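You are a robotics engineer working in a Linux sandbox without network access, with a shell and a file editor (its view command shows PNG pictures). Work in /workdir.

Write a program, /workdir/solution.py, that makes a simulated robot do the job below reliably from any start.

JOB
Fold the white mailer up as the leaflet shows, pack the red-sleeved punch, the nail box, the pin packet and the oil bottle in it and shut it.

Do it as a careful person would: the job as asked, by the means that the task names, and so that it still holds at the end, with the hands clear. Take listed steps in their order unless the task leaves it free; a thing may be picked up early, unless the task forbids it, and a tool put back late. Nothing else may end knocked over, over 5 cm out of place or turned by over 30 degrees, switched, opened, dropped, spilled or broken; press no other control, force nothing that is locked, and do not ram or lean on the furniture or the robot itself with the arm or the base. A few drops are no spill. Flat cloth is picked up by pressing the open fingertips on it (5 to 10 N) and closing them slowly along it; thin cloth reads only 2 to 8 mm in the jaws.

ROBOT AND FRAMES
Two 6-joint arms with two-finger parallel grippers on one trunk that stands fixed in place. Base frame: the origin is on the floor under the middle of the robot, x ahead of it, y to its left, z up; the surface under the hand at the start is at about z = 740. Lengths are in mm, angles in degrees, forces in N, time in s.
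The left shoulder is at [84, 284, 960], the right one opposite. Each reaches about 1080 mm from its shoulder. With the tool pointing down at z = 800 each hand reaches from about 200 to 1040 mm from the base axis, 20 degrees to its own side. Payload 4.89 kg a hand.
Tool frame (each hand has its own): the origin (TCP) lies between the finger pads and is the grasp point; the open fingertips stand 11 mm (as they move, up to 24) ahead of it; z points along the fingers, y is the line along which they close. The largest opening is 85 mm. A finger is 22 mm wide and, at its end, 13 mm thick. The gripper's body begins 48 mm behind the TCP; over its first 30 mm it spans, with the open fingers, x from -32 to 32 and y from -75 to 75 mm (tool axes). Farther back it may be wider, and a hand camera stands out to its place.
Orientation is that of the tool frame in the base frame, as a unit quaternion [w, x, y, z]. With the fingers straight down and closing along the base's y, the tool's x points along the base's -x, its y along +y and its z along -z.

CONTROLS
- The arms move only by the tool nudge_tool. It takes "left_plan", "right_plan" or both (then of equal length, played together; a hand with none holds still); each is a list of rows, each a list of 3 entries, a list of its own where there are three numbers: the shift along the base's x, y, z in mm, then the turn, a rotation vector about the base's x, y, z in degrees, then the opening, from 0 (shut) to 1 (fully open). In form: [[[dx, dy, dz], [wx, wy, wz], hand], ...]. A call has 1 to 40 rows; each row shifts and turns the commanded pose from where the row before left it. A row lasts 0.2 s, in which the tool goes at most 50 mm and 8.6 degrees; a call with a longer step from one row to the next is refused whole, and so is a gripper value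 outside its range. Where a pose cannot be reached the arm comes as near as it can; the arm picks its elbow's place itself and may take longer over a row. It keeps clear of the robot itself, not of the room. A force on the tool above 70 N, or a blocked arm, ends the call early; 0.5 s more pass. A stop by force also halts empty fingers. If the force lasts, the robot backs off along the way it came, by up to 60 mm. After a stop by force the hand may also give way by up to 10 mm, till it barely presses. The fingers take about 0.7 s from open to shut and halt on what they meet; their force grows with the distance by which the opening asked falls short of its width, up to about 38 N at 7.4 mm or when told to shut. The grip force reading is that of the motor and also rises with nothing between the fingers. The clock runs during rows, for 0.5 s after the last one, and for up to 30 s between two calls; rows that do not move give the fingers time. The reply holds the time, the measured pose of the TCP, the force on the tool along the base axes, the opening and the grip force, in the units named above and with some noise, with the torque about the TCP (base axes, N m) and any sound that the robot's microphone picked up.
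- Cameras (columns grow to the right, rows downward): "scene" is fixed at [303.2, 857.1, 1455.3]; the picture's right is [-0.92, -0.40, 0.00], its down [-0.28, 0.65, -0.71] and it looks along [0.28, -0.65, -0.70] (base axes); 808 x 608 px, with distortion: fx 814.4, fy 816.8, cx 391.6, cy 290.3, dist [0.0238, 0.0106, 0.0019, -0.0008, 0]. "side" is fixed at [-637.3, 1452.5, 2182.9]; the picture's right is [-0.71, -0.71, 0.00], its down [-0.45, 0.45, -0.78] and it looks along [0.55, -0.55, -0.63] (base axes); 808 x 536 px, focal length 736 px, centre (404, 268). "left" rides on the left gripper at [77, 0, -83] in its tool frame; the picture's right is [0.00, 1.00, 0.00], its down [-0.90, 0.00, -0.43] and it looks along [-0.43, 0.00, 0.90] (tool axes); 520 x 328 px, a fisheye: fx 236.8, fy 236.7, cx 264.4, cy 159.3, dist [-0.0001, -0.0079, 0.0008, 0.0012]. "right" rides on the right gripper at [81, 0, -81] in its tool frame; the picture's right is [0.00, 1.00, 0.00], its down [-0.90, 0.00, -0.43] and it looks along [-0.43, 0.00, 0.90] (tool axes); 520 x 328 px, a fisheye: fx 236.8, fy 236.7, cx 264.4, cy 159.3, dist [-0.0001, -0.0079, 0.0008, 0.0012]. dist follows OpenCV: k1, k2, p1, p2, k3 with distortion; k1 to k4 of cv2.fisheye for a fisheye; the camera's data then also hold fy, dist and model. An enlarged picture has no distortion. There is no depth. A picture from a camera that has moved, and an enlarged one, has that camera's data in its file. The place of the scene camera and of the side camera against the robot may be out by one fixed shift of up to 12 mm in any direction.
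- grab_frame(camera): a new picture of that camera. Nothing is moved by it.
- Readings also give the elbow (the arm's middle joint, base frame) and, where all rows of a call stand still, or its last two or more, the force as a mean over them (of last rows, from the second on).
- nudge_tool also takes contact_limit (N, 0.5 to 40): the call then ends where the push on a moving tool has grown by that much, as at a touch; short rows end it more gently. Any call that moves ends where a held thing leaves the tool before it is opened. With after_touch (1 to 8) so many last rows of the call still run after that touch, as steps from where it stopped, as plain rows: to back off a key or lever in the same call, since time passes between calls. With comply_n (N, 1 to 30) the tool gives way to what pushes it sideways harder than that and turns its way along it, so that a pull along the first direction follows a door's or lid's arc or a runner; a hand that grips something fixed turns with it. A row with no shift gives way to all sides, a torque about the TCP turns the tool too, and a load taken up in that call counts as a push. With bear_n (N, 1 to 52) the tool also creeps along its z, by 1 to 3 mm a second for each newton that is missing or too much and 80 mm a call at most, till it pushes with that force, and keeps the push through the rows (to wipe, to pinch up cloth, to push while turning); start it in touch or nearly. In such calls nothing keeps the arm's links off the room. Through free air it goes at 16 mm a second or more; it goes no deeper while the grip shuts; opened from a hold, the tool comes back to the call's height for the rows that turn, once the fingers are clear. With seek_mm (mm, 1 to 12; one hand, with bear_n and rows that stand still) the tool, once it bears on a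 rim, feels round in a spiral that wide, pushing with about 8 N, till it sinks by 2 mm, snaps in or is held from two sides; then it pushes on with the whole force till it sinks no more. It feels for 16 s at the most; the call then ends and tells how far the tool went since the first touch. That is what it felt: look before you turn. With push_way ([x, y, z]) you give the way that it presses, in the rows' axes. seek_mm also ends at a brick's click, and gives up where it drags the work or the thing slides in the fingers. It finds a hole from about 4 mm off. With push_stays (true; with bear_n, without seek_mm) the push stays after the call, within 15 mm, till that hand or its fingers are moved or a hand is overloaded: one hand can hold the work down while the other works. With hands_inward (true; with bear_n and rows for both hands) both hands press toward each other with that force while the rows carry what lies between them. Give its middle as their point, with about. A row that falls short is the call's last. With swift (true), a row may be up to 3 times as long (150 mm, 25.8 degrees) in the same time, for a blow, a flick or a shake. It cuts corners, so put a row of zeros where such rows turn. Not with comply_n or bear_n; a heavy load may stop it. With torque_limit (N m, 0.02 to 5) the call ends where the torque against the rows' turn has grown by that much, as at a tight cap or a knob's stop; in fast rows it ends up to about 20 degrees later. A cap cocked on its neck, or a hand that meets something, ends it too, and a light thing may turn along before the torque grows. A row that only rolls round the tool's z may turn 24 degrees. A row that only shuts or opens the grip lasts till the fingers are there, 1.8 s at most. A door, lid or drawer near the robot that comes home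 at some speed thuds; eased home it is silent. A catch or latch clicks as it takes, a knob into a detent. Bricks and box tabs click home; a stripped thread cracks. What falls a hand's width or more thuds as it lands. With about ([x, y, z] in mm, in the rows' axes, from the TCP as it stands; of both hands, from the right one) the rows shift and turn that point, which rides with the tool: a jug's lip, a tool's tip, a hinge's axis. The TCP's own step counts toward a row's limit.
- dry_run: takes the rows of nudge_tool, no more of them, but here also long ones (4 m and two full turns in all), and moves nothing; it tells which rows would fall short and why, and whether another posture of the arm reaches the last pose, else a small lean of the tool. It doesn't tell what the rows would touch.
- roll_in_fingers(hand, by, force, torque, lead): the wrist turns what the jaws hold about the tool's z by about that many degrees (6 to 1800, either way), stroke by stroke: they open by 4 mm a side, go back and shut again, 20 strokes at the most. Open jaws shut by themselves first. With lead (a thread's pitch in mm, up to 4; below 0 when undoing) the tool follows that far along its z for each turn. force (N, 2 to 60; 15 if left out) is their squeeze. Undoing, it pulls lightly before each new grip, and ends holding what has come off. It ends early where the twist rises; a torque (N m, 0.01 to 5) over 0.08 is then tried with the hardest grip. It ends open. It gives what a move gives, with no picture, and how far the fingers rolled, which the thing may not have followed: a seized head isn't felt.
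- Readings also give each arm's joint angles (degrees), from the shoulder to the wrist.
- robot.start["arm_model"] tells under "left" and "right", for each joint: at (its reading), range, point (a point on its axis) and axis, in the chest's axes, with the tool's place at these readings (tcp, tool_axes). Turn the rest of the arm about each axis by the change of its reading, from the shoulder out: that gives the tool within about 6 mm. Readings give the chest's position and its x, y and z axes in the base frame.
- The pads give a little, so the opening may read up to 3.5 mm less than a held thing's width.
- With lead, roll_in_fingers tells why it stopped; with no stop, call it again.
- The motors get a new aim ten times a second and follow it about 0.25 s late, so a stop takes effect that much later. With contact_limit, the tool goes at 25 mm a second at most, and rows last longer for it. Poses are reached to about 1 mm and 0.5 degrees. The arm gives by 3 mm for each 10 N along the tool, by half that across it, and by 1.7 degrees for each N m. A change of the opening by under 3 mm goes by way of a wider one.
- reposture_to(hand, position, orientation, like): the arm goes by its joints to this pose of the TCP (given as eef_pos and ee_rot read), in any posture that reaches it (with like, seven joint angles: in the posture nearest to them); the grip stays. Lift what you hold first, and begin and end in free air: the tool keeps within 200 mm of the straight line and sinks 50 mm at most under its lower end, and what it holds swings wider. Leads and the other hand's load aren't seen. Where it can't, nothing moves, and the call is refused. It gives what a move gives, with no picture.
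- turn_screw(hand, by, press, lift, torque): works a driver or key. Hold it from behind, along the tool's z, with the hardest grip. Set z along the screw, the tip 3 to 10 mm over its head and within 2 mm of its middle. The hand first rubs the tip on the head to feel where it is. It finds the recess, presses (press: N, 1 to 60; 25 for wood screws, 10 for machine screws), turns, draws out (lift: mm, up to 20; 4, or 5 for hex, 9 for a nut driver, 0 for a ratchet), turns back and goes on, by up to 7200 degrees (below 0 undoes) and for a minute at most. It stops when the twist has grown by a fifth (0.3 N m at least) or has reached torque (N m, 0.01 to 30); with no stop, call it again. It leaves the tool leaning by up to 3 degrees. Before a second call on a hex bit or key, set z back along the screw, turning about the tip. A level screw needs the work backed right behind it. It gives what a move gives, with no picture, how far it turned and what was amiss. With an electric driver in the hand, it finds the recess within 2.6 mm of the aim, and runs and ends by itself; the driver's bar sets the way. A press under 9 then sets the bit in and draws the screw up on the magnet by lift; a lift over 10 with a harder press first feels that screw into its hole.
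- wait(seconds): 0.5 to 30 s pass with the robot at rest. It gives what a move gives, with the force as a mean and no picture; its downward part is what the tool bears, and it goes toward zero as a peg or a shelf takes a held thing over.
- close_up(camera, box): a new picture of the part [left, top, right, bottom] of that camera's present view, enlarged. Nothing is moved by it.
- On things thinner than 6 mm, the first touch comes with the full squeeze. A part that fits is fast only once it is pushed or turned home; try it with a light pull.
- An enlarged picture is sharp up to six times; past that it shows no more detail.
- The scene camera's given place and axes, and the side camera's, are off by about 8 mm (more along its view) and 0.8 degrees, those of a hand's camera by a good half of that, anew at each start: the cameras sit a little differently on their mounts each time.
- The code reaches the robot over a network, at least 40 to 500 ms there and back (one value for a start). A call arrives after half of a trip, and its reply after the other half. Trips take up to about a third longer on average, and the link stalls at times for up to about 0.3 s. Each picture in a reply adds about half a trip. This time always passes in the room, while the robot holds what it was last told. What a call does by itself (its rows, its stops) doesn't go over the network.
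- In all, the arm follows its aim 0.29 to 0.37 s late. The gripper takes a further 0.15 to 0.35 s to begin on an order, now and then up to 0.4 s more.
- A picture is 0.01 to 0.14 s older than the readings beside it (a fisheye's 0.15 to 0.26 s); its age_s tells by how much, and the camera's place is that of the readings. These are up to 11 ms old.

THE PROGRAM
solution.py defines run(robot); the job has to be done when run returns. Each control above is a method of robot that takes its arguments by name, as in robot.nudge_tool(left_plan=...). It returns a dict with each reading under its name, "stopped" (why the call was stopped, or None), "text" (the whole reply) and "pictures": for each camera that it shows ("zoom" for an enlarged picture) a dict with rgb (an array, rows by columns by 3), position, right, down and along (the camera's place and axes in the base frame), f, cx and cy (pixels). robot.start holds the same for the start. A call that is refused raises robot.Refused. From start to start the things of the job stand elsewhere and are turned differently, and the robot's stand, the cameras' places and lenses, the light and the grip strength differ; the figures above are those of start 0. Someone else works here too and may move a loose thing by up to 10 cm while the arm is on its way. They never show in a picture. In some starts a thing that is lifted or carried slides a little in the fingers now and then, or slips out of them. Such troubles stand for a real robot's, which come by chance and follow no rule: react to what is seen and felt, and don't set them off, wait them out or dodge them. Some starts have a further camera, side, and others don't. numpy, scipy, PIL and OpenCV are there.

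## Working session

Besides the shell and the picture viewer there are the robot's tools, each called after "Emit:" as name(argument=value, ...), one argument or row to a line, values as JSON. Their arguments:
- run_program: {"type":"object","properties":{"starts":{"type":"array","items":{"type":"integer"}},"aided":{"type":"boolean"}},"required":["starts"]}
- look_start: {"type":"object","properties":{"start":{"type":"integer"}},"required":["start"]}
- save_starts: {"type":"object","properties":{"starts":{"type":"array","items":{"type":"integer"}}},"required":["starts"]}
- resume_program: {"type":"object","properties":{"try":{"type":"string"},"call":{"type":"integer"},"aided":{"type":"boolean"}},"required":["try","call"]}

Start 0 reads:
t: 0.0
left_eef_pos: [689.7, 396.4, 1002.4]
left_ee_rot: [0.0, 0.0, 1.0, 0.0]
left_contact_force: [-0.5, -0.6, 0.2]
left_ft_torque: [0.01, -0.01, -0.02]
left_width: 84.9
left_grasp_force: 0.1
left_joint angles: [-10.2, 19.4, 0.0, 88.0, 107.4, 90.0, -10.2]
left_elbow: [198.8, 437.1, 1359.8]
right_eef_pos: [608.6, -108.8, 995.4]
right_ee_rot: [0.0, 0.0, 1.0, -0.001]
right_contact_force: [-0.3, 0.3, 0.2]
right_ft_torque: [0.0, -0.04, 0.0]
right_width: 85.2
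right_grasp_force: 0.0
right_joint angles: [17.3, 19.7, 0.0, 88.6, 108.4, 90.0, 17.3]
right_elbow: [192.8, -371.0, 1361.5]
chest position: [-0.9, -0.5, 960.5]
chest axes: [[1.0, 0.0, 0.0], [0.0, 1.0, 0.0], [0.0, 0.0, 1.0]]
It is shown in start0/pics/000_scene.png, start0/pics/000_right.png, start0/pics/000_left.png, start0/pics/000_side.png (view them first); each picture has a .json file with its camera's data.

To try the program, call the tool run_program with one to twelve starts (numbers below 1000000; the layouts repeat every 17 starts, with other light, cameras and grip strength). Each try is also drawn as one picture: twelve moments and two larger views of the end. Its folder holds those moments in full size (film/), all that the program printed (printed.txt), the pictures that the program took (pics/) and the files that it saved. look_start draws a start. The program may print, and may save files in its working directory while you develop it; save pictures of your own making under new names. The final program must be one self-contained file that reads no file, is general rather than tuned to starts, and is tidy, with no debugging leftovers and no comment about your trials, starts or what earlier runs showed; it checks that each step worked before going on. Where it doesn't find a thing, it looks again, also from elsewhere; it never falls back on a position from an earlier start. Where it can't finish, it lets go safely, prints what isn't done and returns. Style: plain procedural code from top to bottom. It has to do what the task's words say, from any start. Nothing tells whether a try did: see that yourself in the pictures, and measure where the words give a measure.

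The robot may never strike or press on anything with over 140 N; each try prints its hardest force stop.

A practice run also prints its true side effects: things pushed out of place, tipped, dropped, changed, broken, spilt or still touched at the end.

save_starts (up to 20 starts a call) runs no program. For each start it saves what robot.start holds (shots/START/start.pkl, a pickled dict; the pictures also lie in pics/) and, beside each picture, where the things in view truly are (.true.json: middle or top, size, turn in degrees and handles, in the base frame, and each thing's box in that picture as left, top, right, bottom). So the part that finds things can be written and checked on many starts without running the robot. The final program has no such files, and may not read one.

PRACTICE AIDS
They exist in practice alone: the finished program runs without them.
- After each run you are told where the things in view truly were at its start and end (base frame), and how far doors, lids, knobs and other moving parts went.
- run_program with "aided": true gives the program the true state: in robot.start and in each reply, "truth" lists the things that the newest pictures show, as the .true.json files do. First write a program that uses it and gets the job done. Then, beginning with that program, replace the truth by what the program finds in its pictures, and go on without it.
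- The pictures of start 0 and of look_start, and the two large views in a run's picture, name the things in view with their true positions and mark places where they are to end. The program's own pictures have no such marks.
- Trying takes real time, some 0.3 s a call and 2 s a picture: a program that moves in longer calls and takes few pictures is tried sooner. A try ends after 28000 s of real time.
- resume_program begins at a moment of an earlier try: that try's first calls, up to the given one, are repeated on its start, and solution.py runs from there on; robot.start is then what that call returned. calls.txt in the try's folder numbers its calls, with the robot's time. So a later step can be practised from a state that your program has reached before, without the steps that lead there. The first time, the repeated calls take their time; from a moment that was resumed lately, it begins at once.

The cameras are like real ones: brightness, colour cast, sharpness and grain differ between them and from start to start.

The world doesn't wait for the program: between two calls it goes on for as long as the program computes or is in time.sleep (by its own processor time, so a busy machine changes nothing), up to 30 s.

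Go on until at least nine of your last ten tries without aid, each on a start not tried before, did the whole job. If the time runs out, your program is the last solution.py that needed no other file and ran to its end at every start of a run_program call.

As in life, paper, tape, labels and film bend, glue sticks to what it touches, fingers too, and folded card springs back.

```bash
cd /workdir; ls -laR . | head -100; nproc; free -g; python3 -c "import cv2, scipy, numpy; print(cv2.__version__, scipy.__version__, numpy.__version__)"
```

```text
.:
total 16
drwxr-xr-x  4 agent agent 4096 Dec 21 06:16 .
drwxr-xr-x 22 root  root  4096 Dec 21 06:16 ..
drwxr-xr-x  2 agent agent 4096 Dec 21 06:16 pics
drwxr-xr-x  3 agent agent 4096 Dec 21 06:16 start0

./pics:
total 8
drwxr-xr-x 2 agent agent 4096 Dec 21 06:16 .
drwxr-xr-x 4 agent agent 4096 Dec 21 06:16 ..

./start0:
total 12
drwxr-xr-x 3 agent agent 4096 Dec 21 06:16 .
drwxr-xr-x 4 agent agent 4096 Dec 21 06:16 ..
drwxr-xr-x 2 agent agent 4096 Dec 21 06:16 pics

./start0/pics:
total 1636
drwxr-xr-x 2 agent agent   4096 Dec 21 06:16 .
drwxr-xr-x 3 agent agent   4096 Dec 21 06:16 ..
-rw-r--r-- 1 agent agent    269 Jan  1  1970 000_left.json
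-rw-r--r-- 1 agent agent 244263 Jan  1  1970 000_left.png
-rw-r--r-- 1 agent agent    272 Jan  1  1970 000_right.json
-rw-r--r-- 1 agent agent 219118 Jan  1  1970 000_right.png
-rw-r--r-- 1 agent agent    274 Jan  1  1970 000_scene.json
-rw-r--r-- 1 agent agent 594352 Jan  1  1970 000_scene.png
-rw-r--r-- 1 agent agent    199 Jan  1  1970 000_side.json
-rw-r--r-- 1 agent agent 583535 Jan  1  1970 000_side.png
2
               total        used        free      shared  buff/cache   available
Mem:               3           0           3           0           0           3
Swap:              0           0           0
4.12.0 1.16.1 2.3.5
```

View /workdir/start0/pics/000_scene.png

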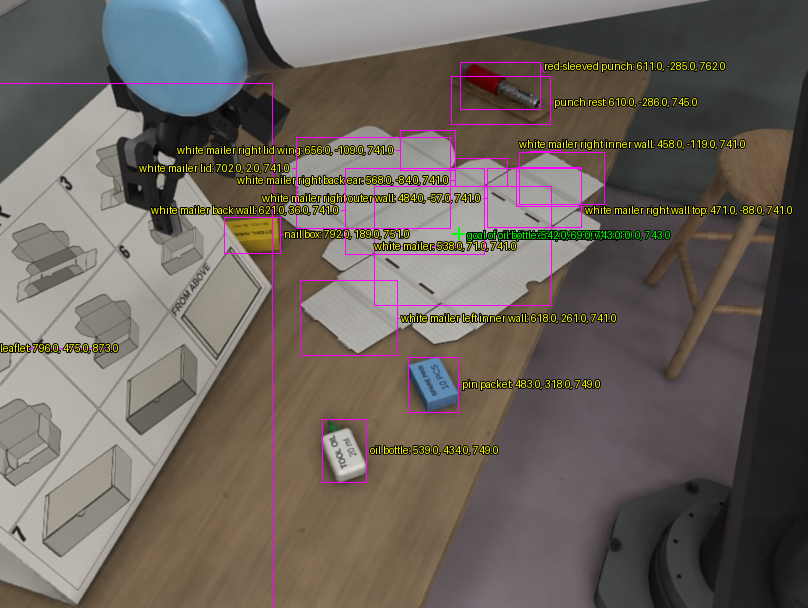

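View /workdir/start0/pics/000_right.png

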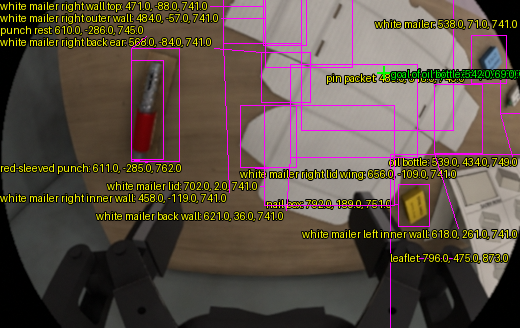

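View /workdir/start0/pics/000_left.png

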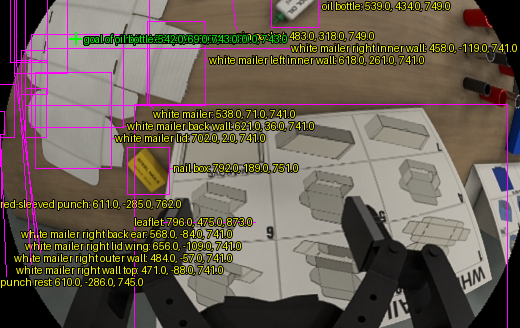

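View /workdir/start0/pics/000_side.png

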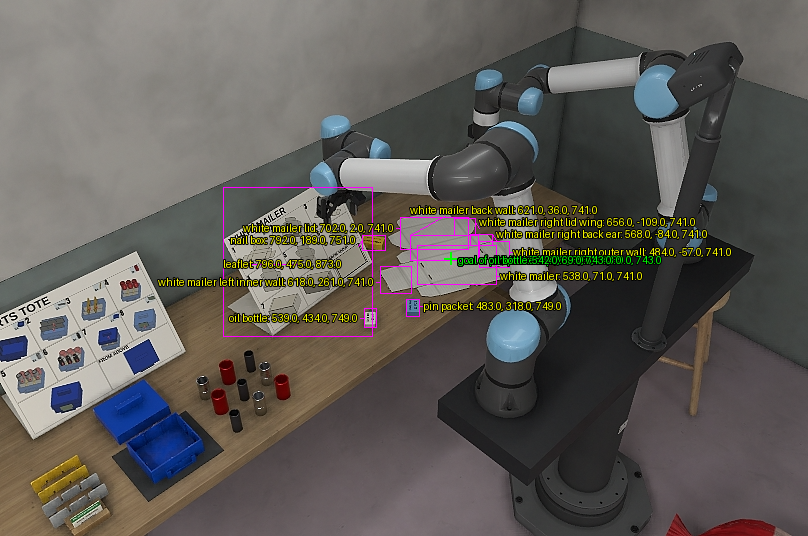

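Emit:
save_starts(
  starts=[0,1,2,3,4,5,6,7,8,9,10,11,12,13,14,15,16],
)

```text
shots/0: start.pkl, pics/000_scene.true.json, pics/000_right.true.json, pics/000_left.true.json, pics/000_side.true.json
shots/1: start.pkl, pics/000_scene.true.json, pics/000_right.true.json, pics/000_left.true.json, pics/000_side.true.json
shots/2: start.pkl, pics/000_scene.true.json, pics/000_right.true.json, pics/000_left.true.json, pics/000_side.true.json
shots/3: start.pkl, pics/000_scene.true.json, pics/000_right.true.json, pics/000_left.true.json, pics/000_side.true.json
shots/4: start.pkl, pics/000_scene.true.json, pics/000_right.true.json, pics/000_left.true.json, pics/000_side.true.json
shots/5: start.pkl, pics/000_scene.true.json, pics/000_right.true.json, pics/000_left.true.json, pics/000_side.true.json
shots/6: start.pkl, pics/000_scene.true.json, pics/000_right.true.json, pics/000_left.true.json, pics/000_side.true.json
shots/7: start.pkl, pics/000_scene.true.json, pics/000_right.true.json, pics/000_left.true.json, pics/000_side.true.json
shots/8: start.pkl, pics/000_scene.true.json, pics/000_right.true.json, pics/000_left.true.json, pics/000_side.true.json
shots/9: start.pkl, pics/000_scene.true.json, pics/000_right.true.json, pics/000_left.true.json, pics/000_side.true.json
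shots/10: start.pkl, pics/000_scene.true.json, pics/000_right.true.json, pics/000_left.true.json, pics/000_side.true.json
shots/11: start.pkl, pics/000_scene.true.json, pics/000_right.true.json, pics/000_left.true.json, pics/000_side.true.json
shots/12: start.pkl, pics/000_scene.true.json, pics/000_right.true.json, pics/000_left.true.json, pics/000_side.true.json
shots/13: start.pkl, pics/000_scene.true.json, pics/000_right.true.json, pics/000_left.true.json, pics/000_side.true.json
shots/14: start.pkl, pics/000_scene.true.json, pics/000_right.true.json, pics/000_left.true.json, pics/000_side.true.json
shots/15: start.pkl, pics/000_scene.true.json, pics/000_right.true.json, pics/000_left.true.json, pics/000_side.true.json
shots/16: start.pkl, pics/000_scene.true.json, pics/000_right.true.json, pics/000_left.true.json, pics/000_side.true.json
```

```bash
cd /workdir; cat start0/pics/*.json; ls -R shots | head -40
```

```text
{"position": [613.5, 396.6, 1085.5], "right": [0.001, 1.0, 0.0001], "down": [0.9027, -0.0009, 0.4303], "along": [0.4303, -0.0003, -0.9027], "f": 236.8, "cx": 264.4, "cy": 159.3, "fy": 236.7, "dist": [-0.0001, -0.0079, 0.0008, 0.0012], "model": "fisheye", "age_s": 0.19}{"position": [527.7, -109.4, 1074.6], "right": [-0.0002, 1.0, 0.0007], "down": [0.9034, -0.0001, 0.4287], "along": [0.4287, 0.0008, -0.9034], "f": 236.8, "cx": 264.4, "cy": 159.3, "fy": 236.7, "dist": [-0.0001, -0.0079, 0.0008, 0.0012], "model": "fisheye", "age_s": 0.256}{"position": [303.2, 857.1, 1455.3], "right": [-0.9186, -0.3952, 0.0], "down": [-0.2784, 0.6471, -0.7098], "along": [0.2805, -0.652, -0.7044], "f": 814.4, "cx": 391.6, "cy": 290.3, "fy": 816.8, "dist": [0.0238, 0.0106, 0.0019, -0.0008, 0], "model": "radial", "age_s": 0.118}{"position": [-637.3, 1452.5, 2182.9], "right":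 [-0.7063, -0.7079, 0.0], "down": [-0.4462, 0.4452, -0.7763], "along": [0.5496, -0.5483, -0.6304], "f": 736.3, "cx": 404.0, "cy": 268.0, "age_s": 0.059}shots:
0
1
10
11
12
13
14
15
16
2
3
4
5
6
7
8
9

shots/0:
pics
start.pkl

shots/0/pics:
000_left.json
000_left.png
000_left.true.json
000_right.json
000_right.png
000_right.true.json
000_scene.json
000_scene.png
000_scene.true.json
000_side.json
000_side.png
000_side.true.json

shots/1:
pics
start.pkl
```

```bash
cd /workdir; python3 -c "
import json,pickle
d=json.load(open('shots/0/pics/000_scene.true.json'))
print(type(d))
for t in (d if isinstance(d,list) else d.items()): print(t)
s=pickle.load(open('shots/0/start.pkl','rb'))
for k,v in s.items():
    if k!='pictures': print(k, v)
print({k:(v if k!='rgb' else v.shape) for k,v in s['pictures']['scene'].items()})
"
```

```text
<class 'dict'>
('time_s', 0.0)
('things', [{'name': 'white mailer', 'centre': [538.0, 71.0, 741.0], 'size': [216.0, 118.0, 3.0], 'yaw': -113.0, 'tilt': 0, 'foot_top_z': [740.0, 743.0], 'box': [374, 186, 551, 305]}, {'name': 'red-sleeved punch', 'centre': [611.0, -285.0, 762.0], 'size': [150.0, 32.0, 32.0], 'yaw': 160.0, 'tilt': 4, 'foot_top_z': [745.0, 779.0], 'box': [460, 62, 540, 109]}, {'name': 'white mailer inside', 'top': [542.0, 69.0, 743.0], 'size': [172.0, 91.0], 'yaw': -113.0}, {'name': 'nail box', 'centre': [792.0, 189.0, 751.0], 'size': [70.0, 42.0, 22.0], 'yaw': 33.0, 'tilt': 0, 'foot_top_z': [740.0, 762.0], 'box': [224, 217, 280, 253]}, {'name': 'pin packet', 'centre': [483.0, 318.0, 749.0], 'size': [55.0, 36.0, 18.0], 'yaw': -45.0, 'tilt': 0, 'foot_top_z': [740.0, 758.0], 'box': [408, 357, 458, 412]}, {'name': 'oil bottle', 'centre': [539.0, 434.0, 749.0], 'size': [72.0, 32.0, 18.0], 'yaw': -44.0, 'tilt': 0, 'foot_top_z': [740.0, 758.0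], 'box': [322, 419, 366, 482]}, {'name': 'leaflet', 'centre': [796.0, 475.0, 873.0], 'size': [420.0, 193.0, 265.0], 'yaw': -84.0, 'tilt': 0, 'foot_top_z': [740.0, 1005.0], 'box': [-36, 83, 272, 608]}, {'name': 'white mailer right back ear', 'centre': [568.0, -84.0, 741.0], 'handles': [[557.0, -102.0, 741.0]], 'moves': 'turns', 'axis': [-0.92, 0.39, 0.0], 'pivot': [580.0, -61.0, 741.0], 'now': 0.0, 'shut_open': [90.0, 0.0], 'box': [455, 158, 507, 186]}, {'name': 'white mailer right lid wing', 'centre': [656.0, -109.0, 741.0], 'handles': [[659.0, -133.0, 741.0]], 'moves': 'turns', 'axis': [-0.92, 0.39, 0.0], 'pivot': [662.0, -87.0, 741.0], 'now': 0.0, 'shut_open': [90.0, 0.0], 'box': [400, 130, 455, 170]}, {'name': 'white mailer right outer wall', 'centre': [484.0, -57.0, 741.0], 'moves': 'turns', 'axis': [-0.92, 0.39, 0.0], 'pivot': [496.0, -29.0, 741.0], 'now': -0.0, 'shut_open': [90.0, 0.0], 'box': [487, 168, 581, 227]}, {'name': 'white mailer right wall top', 'centre': [471.0, -88.0, 741.0], 'moves': 'turns', 'axis': [-0.92, 0.39, 0.0], 'pivot': [472.0, -85.0, 741.0], 'now': 0.0, 'shut_open': [90.0, 0.0], 'box': [516, 167, 581, 206]}, {'name': 'white mailer lid', 'centre': [702.0, 2.0, 741.0], 'moves': 'turns', 'axis': [-0.39, -0.92, 0.0], 'pivot': [649.0, 24.0, 741.0], 'now': -0.0, 'shut_open': [90.0, 0.0], 'box': [296, 137, 450, 228]}, {'name': 'white mailer back wall', 'centre': [621.0, 36.0, 741.0], 'moves': 'turns', 'axis': [-0.39, -0.92, 0.0], 'pivot': [592.0, 48.0, 741.0], 'now': -0.0, 'shut_open': [90.0, 0.0], 'box': [345, 168, 484, 254]}, {'name': 'white mailer right inner wall', 'centre': [458.0, -119.0, 741.0], 'handles': [[449.0, -139.0, 741.0]], 'moves': 'turns', 'axis': [-0.92, 0.39, 0.0], 'pivot': [470.0, -91.0, 741.0], 'now': 0.0, 'shut_open': [90.0, 0.0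], 'box': [519, 152, 604, 204]}, {'name': 'white mailer left inner wall', 'centre': [618.0, 261.0, 741.0], 'handles': [[627.0, 281.0, 741.0]], 'moves': 'turns', 'axis': [0.92, -0.39, 0.0], 'pivot': [606.0, 233.0, 741.0], 'now': 0.0, 'shut_open': [90.0, 0.0], 'box': [300, 280, 397, 355]}, {'name': 'punch rest', 'centre': [610.0, -286.0, 745.0], 'size': [170.0, 48.0, 10.0], 'yaw': 160.0, 'tilt': 0, 'foot_top_z': [740.0, 750.0], 'box': [451, 76, 550, 124]}])
stopped None
text t: 0.0
left_eef_pos: [689.7, 396.4, 1002.4]
left_ee_rot: [0.0, 0.0, 1.0, 0.0]
left_contact_force: [-0.5, -0.6, 0.2]
left_ft_torque: [0.01, -0.01, -0.02]
left_width: 84.9
left_grasp_force: 0.1
left_joint angles: [-10.2, 19.4, 0.0, 88.0, 107.4, 90.0, -10.2]
left_elbow: [198.8, 437.1, 1359.8]
right_eef_pos: [608.6, -108.8, 995.4]
right_ee_rot: [0.0, 0.0, 1.0, -0.001]
right_contact_force: [-0.3, 0.3, 0.2]
right_ft_torque: [0.0, -0.04, 0.0]
right_width: 85.2
right_grasp_force: 0.0
right_joint angles: [17.3, 19.7, 0.0, 88.6, 108.4, 90.0, 17.3]
right_elbow: [192.8, -371.0, 1361.5]
chest position: [-0.9, -0.5, 960.5]
chest axes: [[1.0, 0.0, 0.0], [0.0, 1.0, 0.0], [0.0, 0.0, 1.0]]
t 0.0
left_eef_pos [689.7, 396.4, 1002.4]
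left_ee_rot [0.0, 0.0, 1.0, 0.0]
left_contact_force [-0.5, -0.6, 0.2]
left_ft_torque [0.01, -0.01, -0.02]
left_width 84.9
left_grasp_force 0.1
left_joint angles [-10.2, 19.4, 0.0, 88.0, 107.4, 90.0, -10.2]
left_elbow [198.8, 437.1, 1359.8]
right_eef_pos [608.6, -108.8, 995.4]
right_ee_rot [0.0, 0.0, 1.0, -0.001]
right_contact_force [-0.3, 0.3, 0.2]
right_ft_torque [0.0, -0.04, 0.0]
right_width 85.2
right_grasp_force 0.0
right_joint angles [17.3, 19.7, 0.0, 88.6, 108.4, 90.0, 17.3]
right_elbow [192.8, -371.0, 1361.5]
chest position [-0.9, -0.5, 960.5]
chest axes [[1.0, 0.0, 0.0], [0.0, 1.0, 0.0], [0.0, 0.0, 1.0]]
{'position': array([ 303.2,  857.1, 1455.3]), 'right': array([-0.9186, -0.3952,  0.    ]), 'down': array([-0.2784,  0.6471, -0.7098]), 'along': array([ 0.2805, -0.652 , -0.7044]), 'f': 814.4, 'cx': 391.6, 'cy': 290.3, 'fy': 816.8, 'dist': array([ 0.0238,  0.0106,  0.0019, -0.0008,  0.    ]), 'model': 'radial', 'age_s': 0.118, 'rgb': (608, 808, 3)}
```

```bash
cd /workdir; mkdir -p v; python3 -c "
from PIL import Image
ims=[Image.open(f'shots/{i}/pics/000_scene.png') for i in range(17)]
print([im.size for im in ims])
for k in range(3):
    W=Image.new('RGB',(3*640,2*482))
    for j in range(6):
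        i=k*6+j
        if i<17: W.paste(ims[i].resize((640,482)),((j%3)*640,(j//3)*482))
    W.save(f'v/m{k}.png')
"
```

```text
[(808, 608), (808, 608), (808, 608), (808, 608), (808, 608), (808, 608), (808, 608), (808, 608), (808, 608), (808, 608), (808, 608), (808, 608), (808, 608), (808, 608), (808, 608), (808, 608), (808, 608)]
```

View /workdir/v/m0.png

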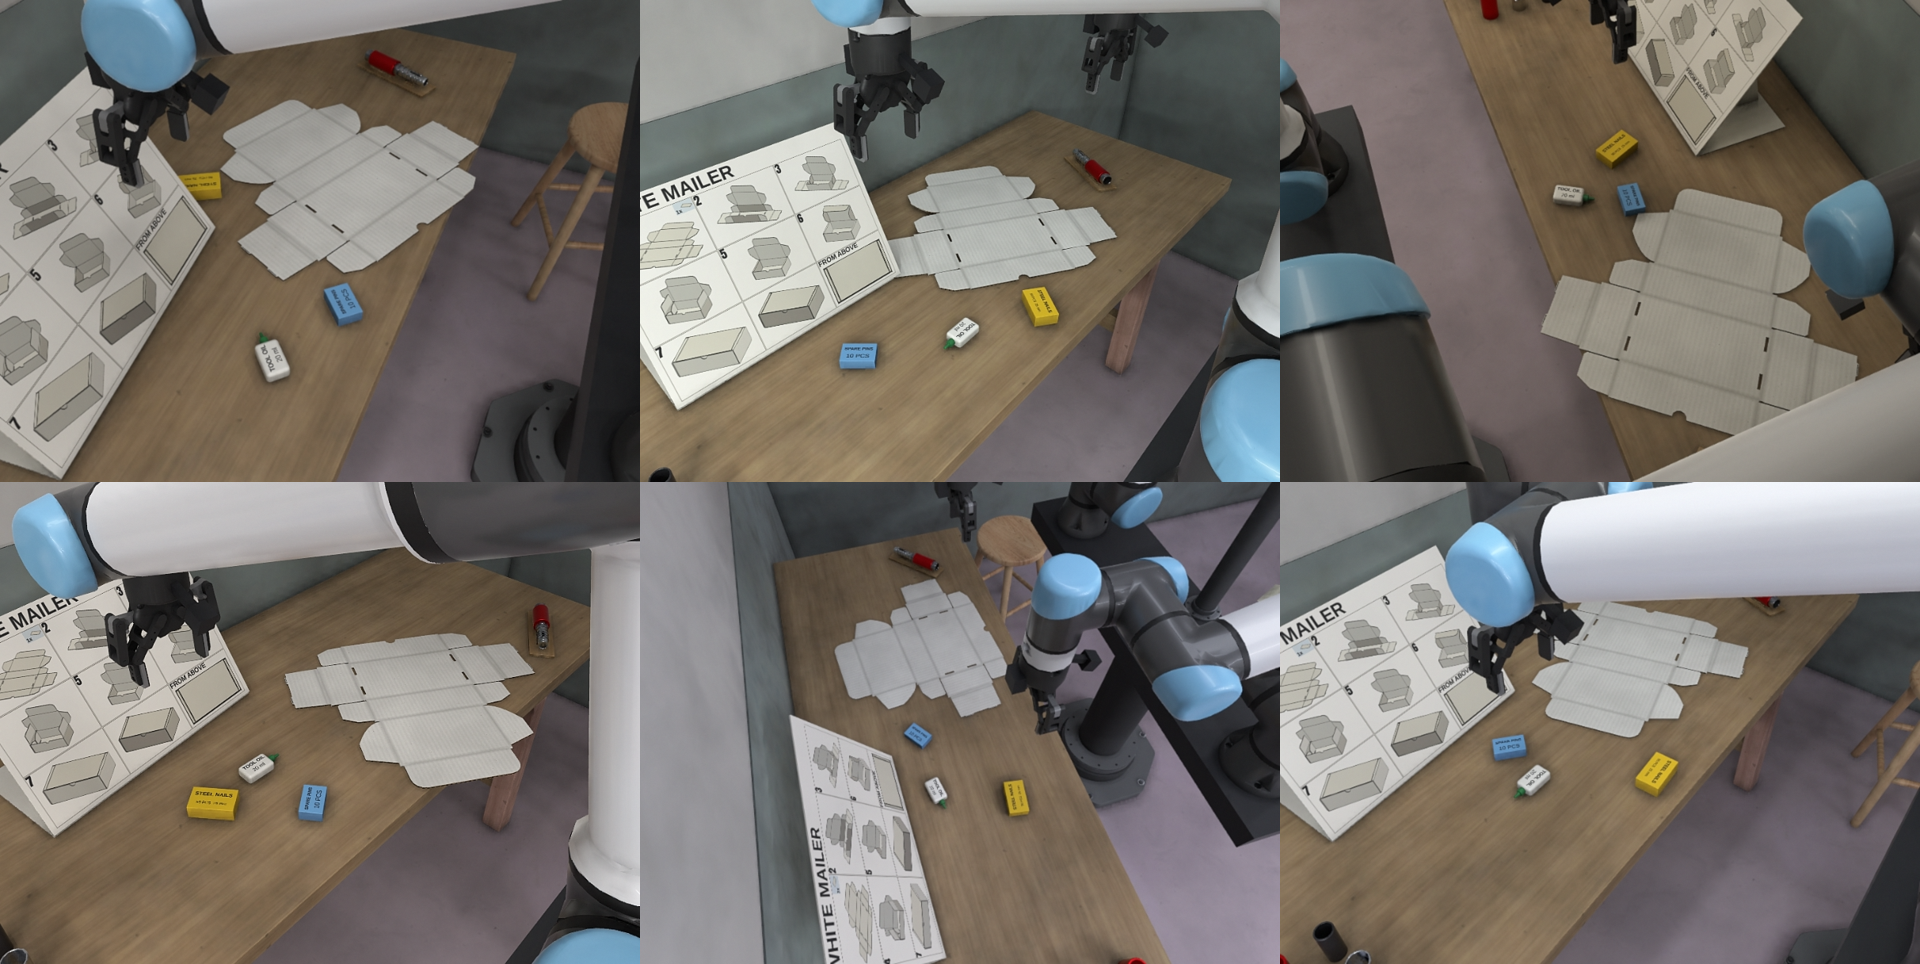

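View /workdir/v/m1.png

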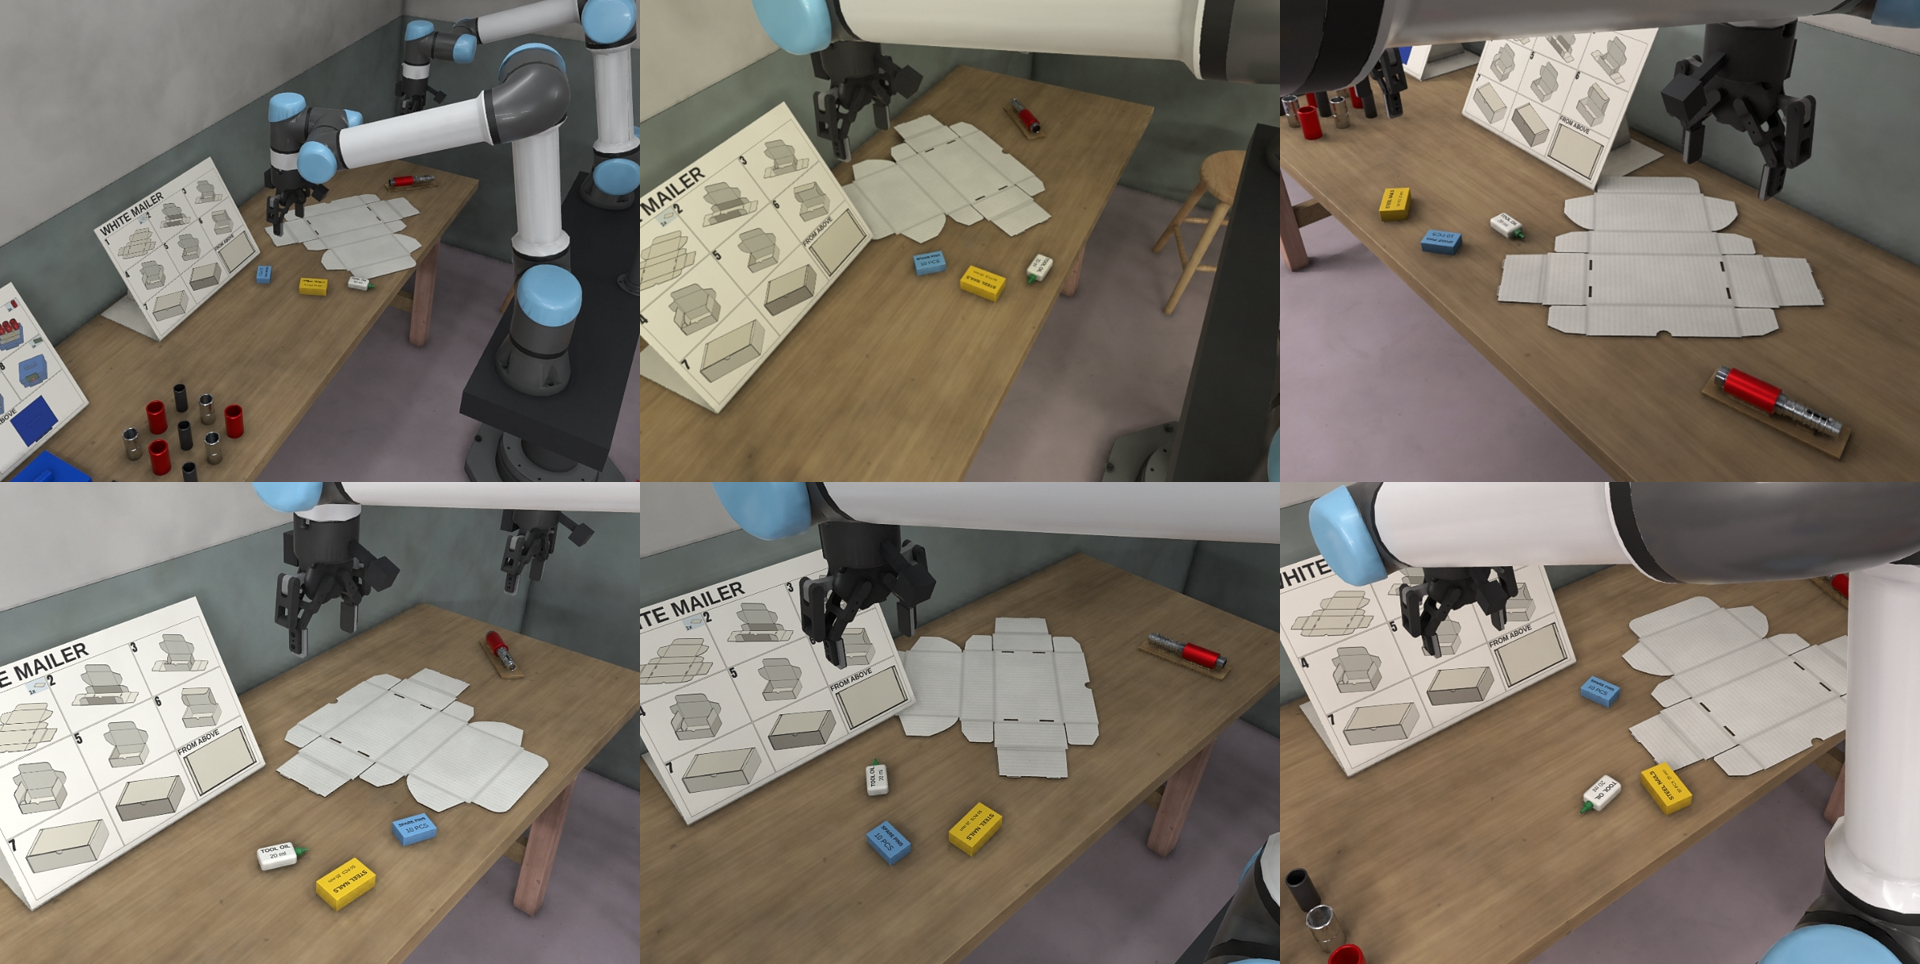

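View /workdir/v/m2.png

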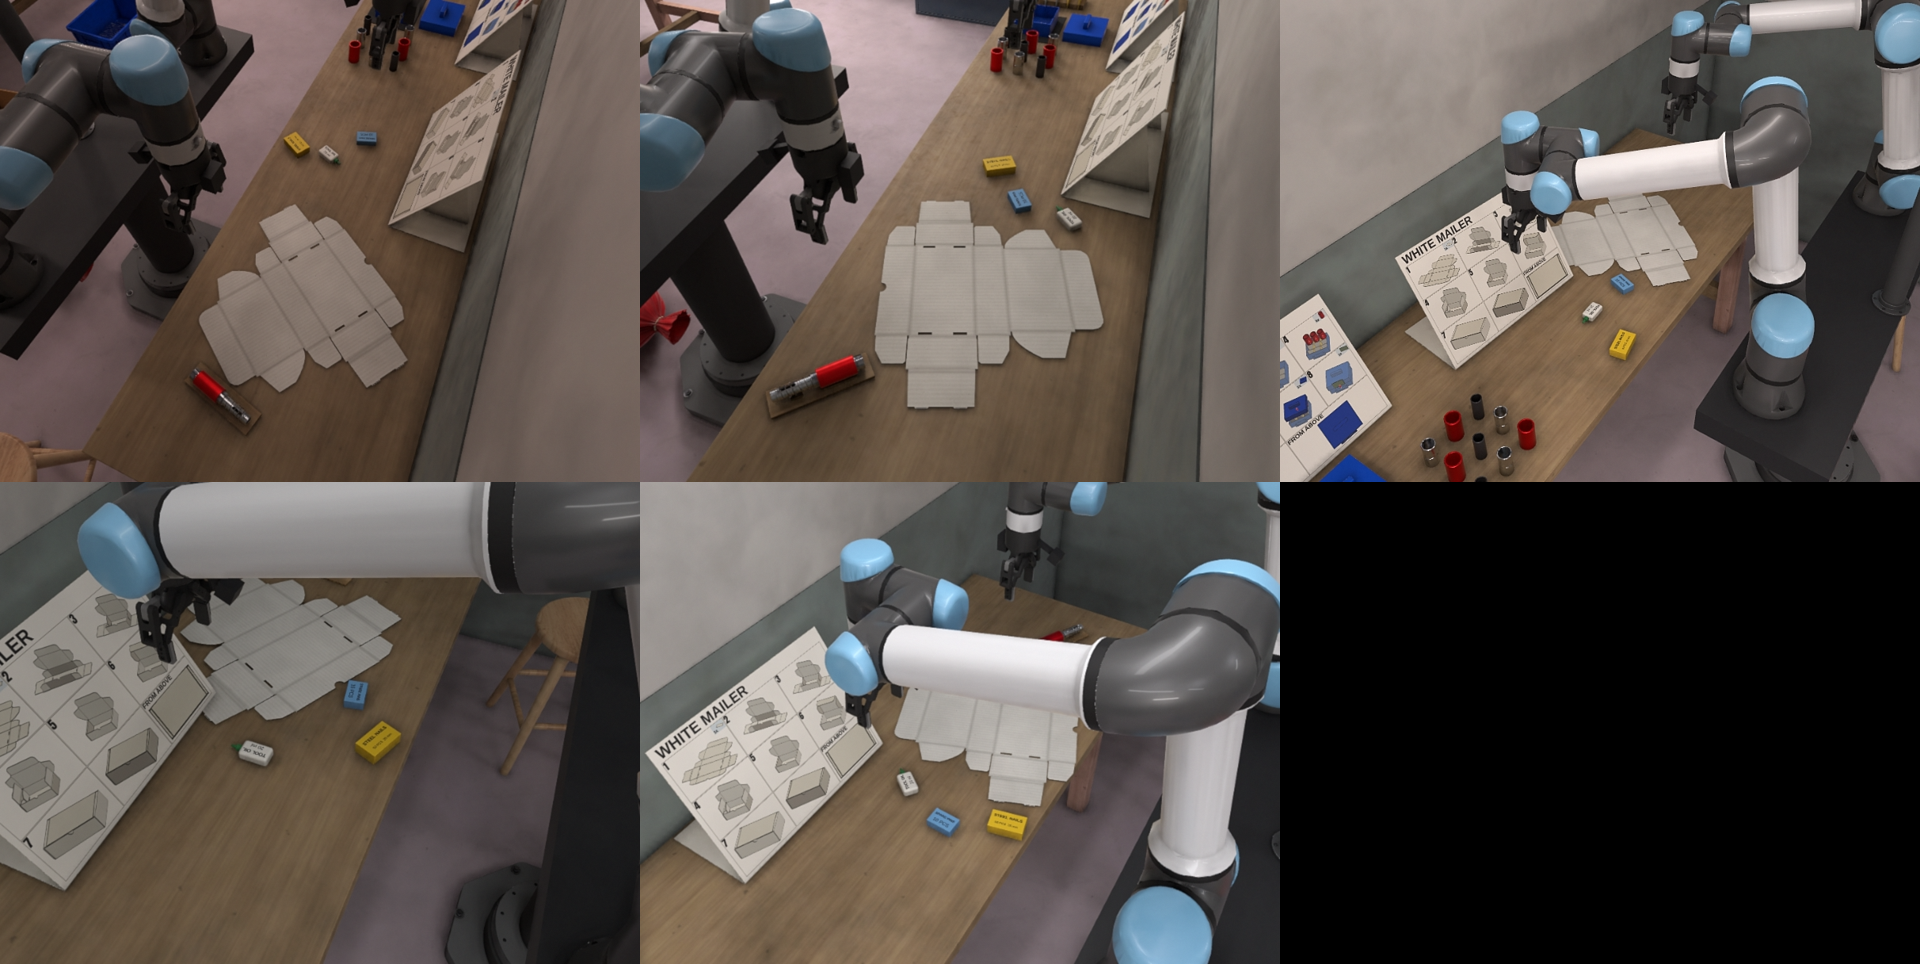

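```bash
cd /workdir; python3 -c "
import json,pickle,glob
for i in range(17):
    T={}
    for f in glob.glob(f'shots/{i}/pics/*.true.json'):
        for t in json.load(open(f))['things']: T[t['name']]=t
    s=pickle.load(open(f'shots/{i}/start.pkl','rb'))
    print(i, 'L',s['left_eef_pos'],'R',s['right_eef_pos'], 'chest',s['chest position'], s['pictures']['scene']['position'])
    for n in ['white mailer','white mailer inside','red-sleeved punch','punch rest','nail box','pin packet','oil bottle','leaflet']:
        if n in T: t=T[n]; print('    ',n,t.get('centre',t.get('top')),t['size'],t['yaw'])
    print('     others',[n for n in T if 'mailer' not in n and n not in ['red-sleeved punch','punch rest','nail box','pin packet','oil bottle','leaflet']])
" > v/layouts.txt; grep -v -e others -e inside -e rest v/layouts.txt | cut -c1-150; grep others v/layouts.txt | sort | uniq -c
```

```text
0 L [689.7, 396.4, 1002.4] R [608.6, -108.8, 995.4] chest [-0.9, -0.5, 960.5] [ 303.2  857.1 1455.3]
     white mailer [538.0, 71.0, 741.0] [216.0, 118.0, 3.0] -113.0
     red-sleeved punch [611.0, -285.0, 762.0] [150.0, 32.0, 32.0] 160.0
     nail box [792.0, 189.0, 751.0] [70.0, 42.0, 22.0] 33.0
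     pin packet [483.0, 318.0, 749.0] [55.0, 36.0, 18.0] -45.0
     oil bottle [539.0, 434.0, 749.0] [72.0, 32.0, 18.0] -44.0
     leaflet [796.0, 475.0, 873.0] [420.0, 193.0, 265.0] -84.0
1 L [594.7, 387.1, 1079.8] R [547.2, -124.1, 1035.8] chest [-0.2, 1.0, 959.4] [  66.1  823.7 1440.8]
     white mailer [602.0, 94.0, 746.0] [216.0, 118.0, 3.0] -121.0
     red-sleeved punch [618.0, -274.0, 762.0] [150.0, 32.0, 32.0] -29.0
     nail box [431.0, 204.0, 751.0] [70.0, 42.0, 22.0] 145.0
     pin packet [575.0, 490.0, 749.0] [55.0, 36.0, 18.0] -137.0
     oil bottle [489.0, 351.0, 749.0] [72.0, 32.0, 18.0] 92.0
     leaflet [780.0, 513.0, 873.0] [420.0, 193.0, 265.0] -92.0
2 L [567.6, 302.7, 1032.2] R [668.6, -233.0, 1039.5] chest [-0.1, 0.3, 959.4] [ 276.6 -423.  1686.1]
     white mailer [568.0, -81.0, 741.0] [216.0, 118.0, 3.0] -38.0
     red-sleeved punch [537.0, -304.0, 762.0] [150.0, 32.0, 32.0] -52.0
     nail box [597.0, 319.0, 751.0] [70.0, 42.0, 22.0] 25.0
     pin packet [578.0, 204.0, 749.0] [55.0, 36.0, 18.0] -97.0
     oil bottle [486.0, 246.0, 749.0] [72.0, 32.0, 18.0] -30.0
     leaflet [817.0, 471.0, 873.0] [420.0, 193.0, 265.0] -88.0
3 L [650.3, 371.1, 991.6] R [569.4, -233.3, 1020.4] chest [-0.8, 0.1, 959.6] [  76.3  695.3 1435.6]
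     white mailer [609.0, -106.0, 741.0] [216.0, 118.0, 3.0] 57.0
     red-sleeved punch [500.0, -408.0, 762.0] [150.0, 32.0, 32.0] 121.0
     nail box [612.0, 369.0, 751.0] [70.0, 42.0, 22.0] -141.0
     pin packet [507.0, 263.0, 749.0] [55.0, 36.0, 18.0] -53.0
     oil bottle [622.0, 265.0, 749.0] [72.0, 32.0, 18.0] -92.0
     leaflet [855.0, 369.0, 873.0] [420.0, 193.0, 265.0] -82.0
4 L [537.6, 265.3, 1011.0] R [516.5, -220.4, 1027.7] chest [-0.1, 0.9, 960.0] [ 797.   614.9 1668. ]
     white mailer [575.0, -139.0, 741.0] [216.0, 118.0, 3.0] -86.0
     red-sleeved punch [576.0, -459.0, 762.0] [150.0, 32.0, 32.0] -48.0
     nail box [560.0, 330.0, 751.0] [70.0, 42.0, 22.0] -100.0
     pin packet [723.0, 122.0, 749.0] [55.0, 36.0, 18.0] 125.0
     oil bottle [718.0, 273.0, 749.0] [72.0, 32.0, 18.0] 101.0
5 L [635.5, 397.3, 1012.1] R [529.6, -181.8, 1062.2] chest [-0.5, 0.2, 959.9] [ 194.2  803.2 1492.6]
     white mailer [765.0, -58.0, 741.0] [216.0, 118.0, 3.0] 18.0
     red-sleeved punch [647.0, -373.0, 762.0] [150.0, 32.0, 32.0] -21.0
     nail box [509.0, 237.0, 751.0] [70.0, 42.0, 22.0] 95.0
     pin packet [745.0, 347.0, 749.0] [55.0, 36.0, 18.0] -129.0
     oil bottle [661.0, 384.0, 749.0] [72.0, 32.0, 18.0] 90.0
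     leaflet [929.0, 444.0, 873.0] [420.0, 193.0, 265.0] -86.0
6 L [636.3, 460.0, 1005.1] R [620.9, -208.1, 992.2] chest [0.2, -1.1, 959.9] [ -43.7 1526.  1804.2]
     white mailer [721.0, 20.0, 741.0] [216.0, 118.0, 3.0] 53.0
     red-sleeved punch [632.0, -284.0, 762.0] [150.0, 32.0, 32.0] -137.0
     nail box [631.0, 357.0, 751.0] [70.0, 42.0, 22.0] -156.0
     pin packet [772.0, 376.0, 749.0] [55.0, 36.0, 18.0] 119.0
     oil bottle [528.0, 281.0, 749.0] [72.0, 32.0, 18.0] -168.0
     leaflet [939.0, 500.0, 873.0] [420.0, 193.0, 265.0] -90.0
7 L [668.8, 247.8, 1060.3] R [647.4, -332.5, 989.4] chest [0.7, 0.0, 958.6] [ 243.2  741.8 1452. ]
     white mailer [715.0, -142.0, 749.0] [216.0, 118.0, 3.0] -27.0
     red-sleeved punch [681.0, -409.0, 762.0] [150.0, 32.0, 32.0] -45.0
     nail box [522.0, 158.0, 751.0] [70.0, 42.0, 22.0] 0.0
     pin packet [633.0, 157.0, 749.0] [55.0, 36.0, 18.0] -138.0
     oil bottle [448.0, 82.0, 749.0] [72.0, 32.0, 18.0] 87.0
     leaflet [858.0, 354.0, 873.0] [420.0, 193.0, 265.0] -87.0
8 L [550.9, 264.2, 976.4] R [652.4, -281.7, 1059.4] chest [-0.8, -0.1, 959.6] [ 165.  -615.1 1391.5]
     white mailer [770.0, -105.0, 742.0] [216.0, 118.0, 3.0] -43.0
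     red-sleeved punch [691.0, -367.0, 762.0] [150.0, 32.0, 32.0] -76.0
     nail box [575.0, 330.0, 751.0] [70.0, 42.0, 22.0] 53.0
     pin packet [575.0, 185.0, 749.0] [55.0, 36.0, 18.0] 125.0
     oil bottle [680.0, 142.0, 749.0] [72.0, 32.0, 18.0] -89.0
9 L [663.0, 284.6, 1062.5] R [646.6, -232.5, 990.2] chest [0.3, 0.9, 960.1] [ 177.1  839.1 1415.7]
     white mailer [771.0, -9.0, 741.0] [216.0, 118.0, 3.0] 92.0
     red-sleeved punch [738.0, -389.0, 762.0] [150.0, 32.0, 32.0] 136.0
     nail box [563.0, 348.0, 751.0] [70.0, 42.0, 22.0] 82.0
     pin packet [558.0, 196.0, 749.0] [55.0, 36.0, 18.0] -115.0
     oil bottle [663.0, 365.0, 749.0] [72.0, 32.0, 18.0] -120.0
10 L [550.4, 371.8, 1060.4] R [691.8, -243.7, 1006.0] chest [-0.5, -0.7, 959.3] [  83.1  683.5 1425.4]
     white mailer [650.0, -16.0, 743.0] [216.0, 118.0, 3.0] -44.0
     red-sleeved punch [500.0, -309.0, 762.0] [150.0, 32.0, 32.0] 8.0
     nail box [463.0, 291.0, 751.0] [70.0, 42.0, 22.0] 98.0
     pin packet [528.0, 397.0, 749.0] [55.0, 36.0, 18.0] -179.0
     oil bottle [644.0, 333.0, 749.0] [72.0, 32.0, 18.0] -32.0
     leaflet [844.0, 379.0, 873.0] [420.0, 193.0, 265.0] -91.0
11 L [644.5, 389.8, 973.3] R [521.7, -202.9, 1078.4] chest [-0.3, 0.2, 960.0] [   5.9  676.7 1490.6]
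     white mailer [475.0, -44.0, 741.0] [216.0, 118.0, 3.0] -97.0
     red-sleeved punch [605.0, -391.0, 762.0] [150.0, 32.0, 32.0] -13.0
     nail box [427.0, 222.0, 751.0] [70.0, 42.0, 22.0] -10.0
     pin packet [646.0, 170.0, 749.0] [55.0, 36.0, 18.0] -161.0
     oil bottle [475.0, 308.0, 749.0] [72.0, 32.0, 18.0] 102.0
     leaflet [830.0, 364.0, 873.0] [420.0, 193.0, 265.0] -89.0
12 L [663.3, 272.0, 1076.4] R [511.7, -231.0, 1078.6] chest [0.4, 0.5, 960.0] [ 852.6 -531.6 1672.4]
     white mailer [706.0, -139.0, 741.0] [216.0, 118.0, 3.0] 145.0
     red-sleeved punch [604.0, -452.0, 762.0] [150.0, 32.0, 32.0] -14.0
     nail box [468.0, 220.0, 751.0] [70.0, 42.0, 22.0] 148.0
     pin packet [640.0, 320.0, 749.0] [55.0, 36.0, 18.0] -161.0
     oil bottle [572.0, 220.0, 749.0] [72.0, 32.0, 18.0] -25.0
     leaflet [883.0, 281.0, 873.0] [420.0, 193.0, 265.0] -90.0
13 L [682.7, 422.6, 1039.6] R [546.1, -124.3, 983.4] chest [0.4, -0.4, 960.5] [ 893.3 -566.6 1524.2]
     white mailer [678.0, -26.0, 741.0] [216.0, 118.0, 3.0] -70.0
     red-sleeved punch [560.0, -279.0, 762.0] [150.0, 32.0, 32.0] -135.0
     nail box [677.0, 343.0, 751.0] [70.0, 42.0, 22.0] 31.0
     pin packet [753.0, 247.0, 749.0] [55.0, 36.0, 18.0] 126.0
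     oil bottle [860.0, 235.0, 749.0] [72.0, 32.0, 18.0] 138.0
     leaflet [934.0, 509.0, 873.0] [420.0, 193.0, 265.0] -91.0
14 L [618.5, 519.7, 1037.2] R [558.1, -60.6, 1071.8] chest [-0.1, 0.0, 960.4] [-159.2 1381.4 1959.3]
     white mailer [602.0, 27.0, 741.0] [216.0, 118.0, 3.0] -40.0
     red-sleeved punch [613.0, -372.0, 762.0] [150.0, 32.0, 32.0] -65.0
     nail box [410.0, 448.0, 751.0] [70.0, 42.0, 22.0] -79.0
     pin packet [527.0, 266.0, 749.0] [55.0, 36.0, 18.0] 161.0
     oil bottle [535.0, 406.0, 749.0] [72.0, 32.0, 18.0] 92.0
     leaflet [773.0, 508.0, 873.0] [420.0, 193.0, 265.0] -95.0
15 L [712.4, 241.4, 985.2] R [543.6, -301.3, 992.2] chest [0.6, -0.9, 960.2] [ 283.5  752.7 1498.4]
     white mailer [673.0, -43.0, 743.0] [216.0, 118.0, 3.0] -116.0
     red-sleeved punch [755.0, -332.0, 762.0] [150.0, 32.0, 32.0] 172.0
     nail box [452.0, 122.0, 751.0] [70.0, 42.0, 22.0] -111.0
     pin packet [527.0, 29.0, 749.0] [55.0, 36.0, 18.0] 101.0
     oil bottle [641.0, 225.0, 749.0] [72.0, 32.0, 18.0] 2.0
     leaflet [861.0, 334.0, 873.0] [420.0, 193.0, 265.0] -89.0
16 L [605.7, 289.6, 1037.8] R [621.3, -243.5, 985.8] chest [0.9, 0.1, 959.7] [  59.6  936.2 1800.7]
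     white mailer [506.0, -86.0, 741.0] [216.0, 118.0, 3.0] -67.0
     red-sleeved punch [573.0, -408.0, 762.0] [150.0, 32.0, 32.0] -114.0
     nail box [398.0, 194.0, 751.0] [70.0, 42.0, 22.0] -166.0
     pin packet [508.0, 255.0, 749.0] [55.0, 36.0, 18.0] 179.0
     oil bottle [634.0, 204.0, 749.0] [72.0, 32.0, 18.0] -35.0
     leaflet [839.0, 350.0, 873.0] [420.0, 193.0, 265.0] -90.0
      2      others ['blacked spacer tube']
     15      others []
```

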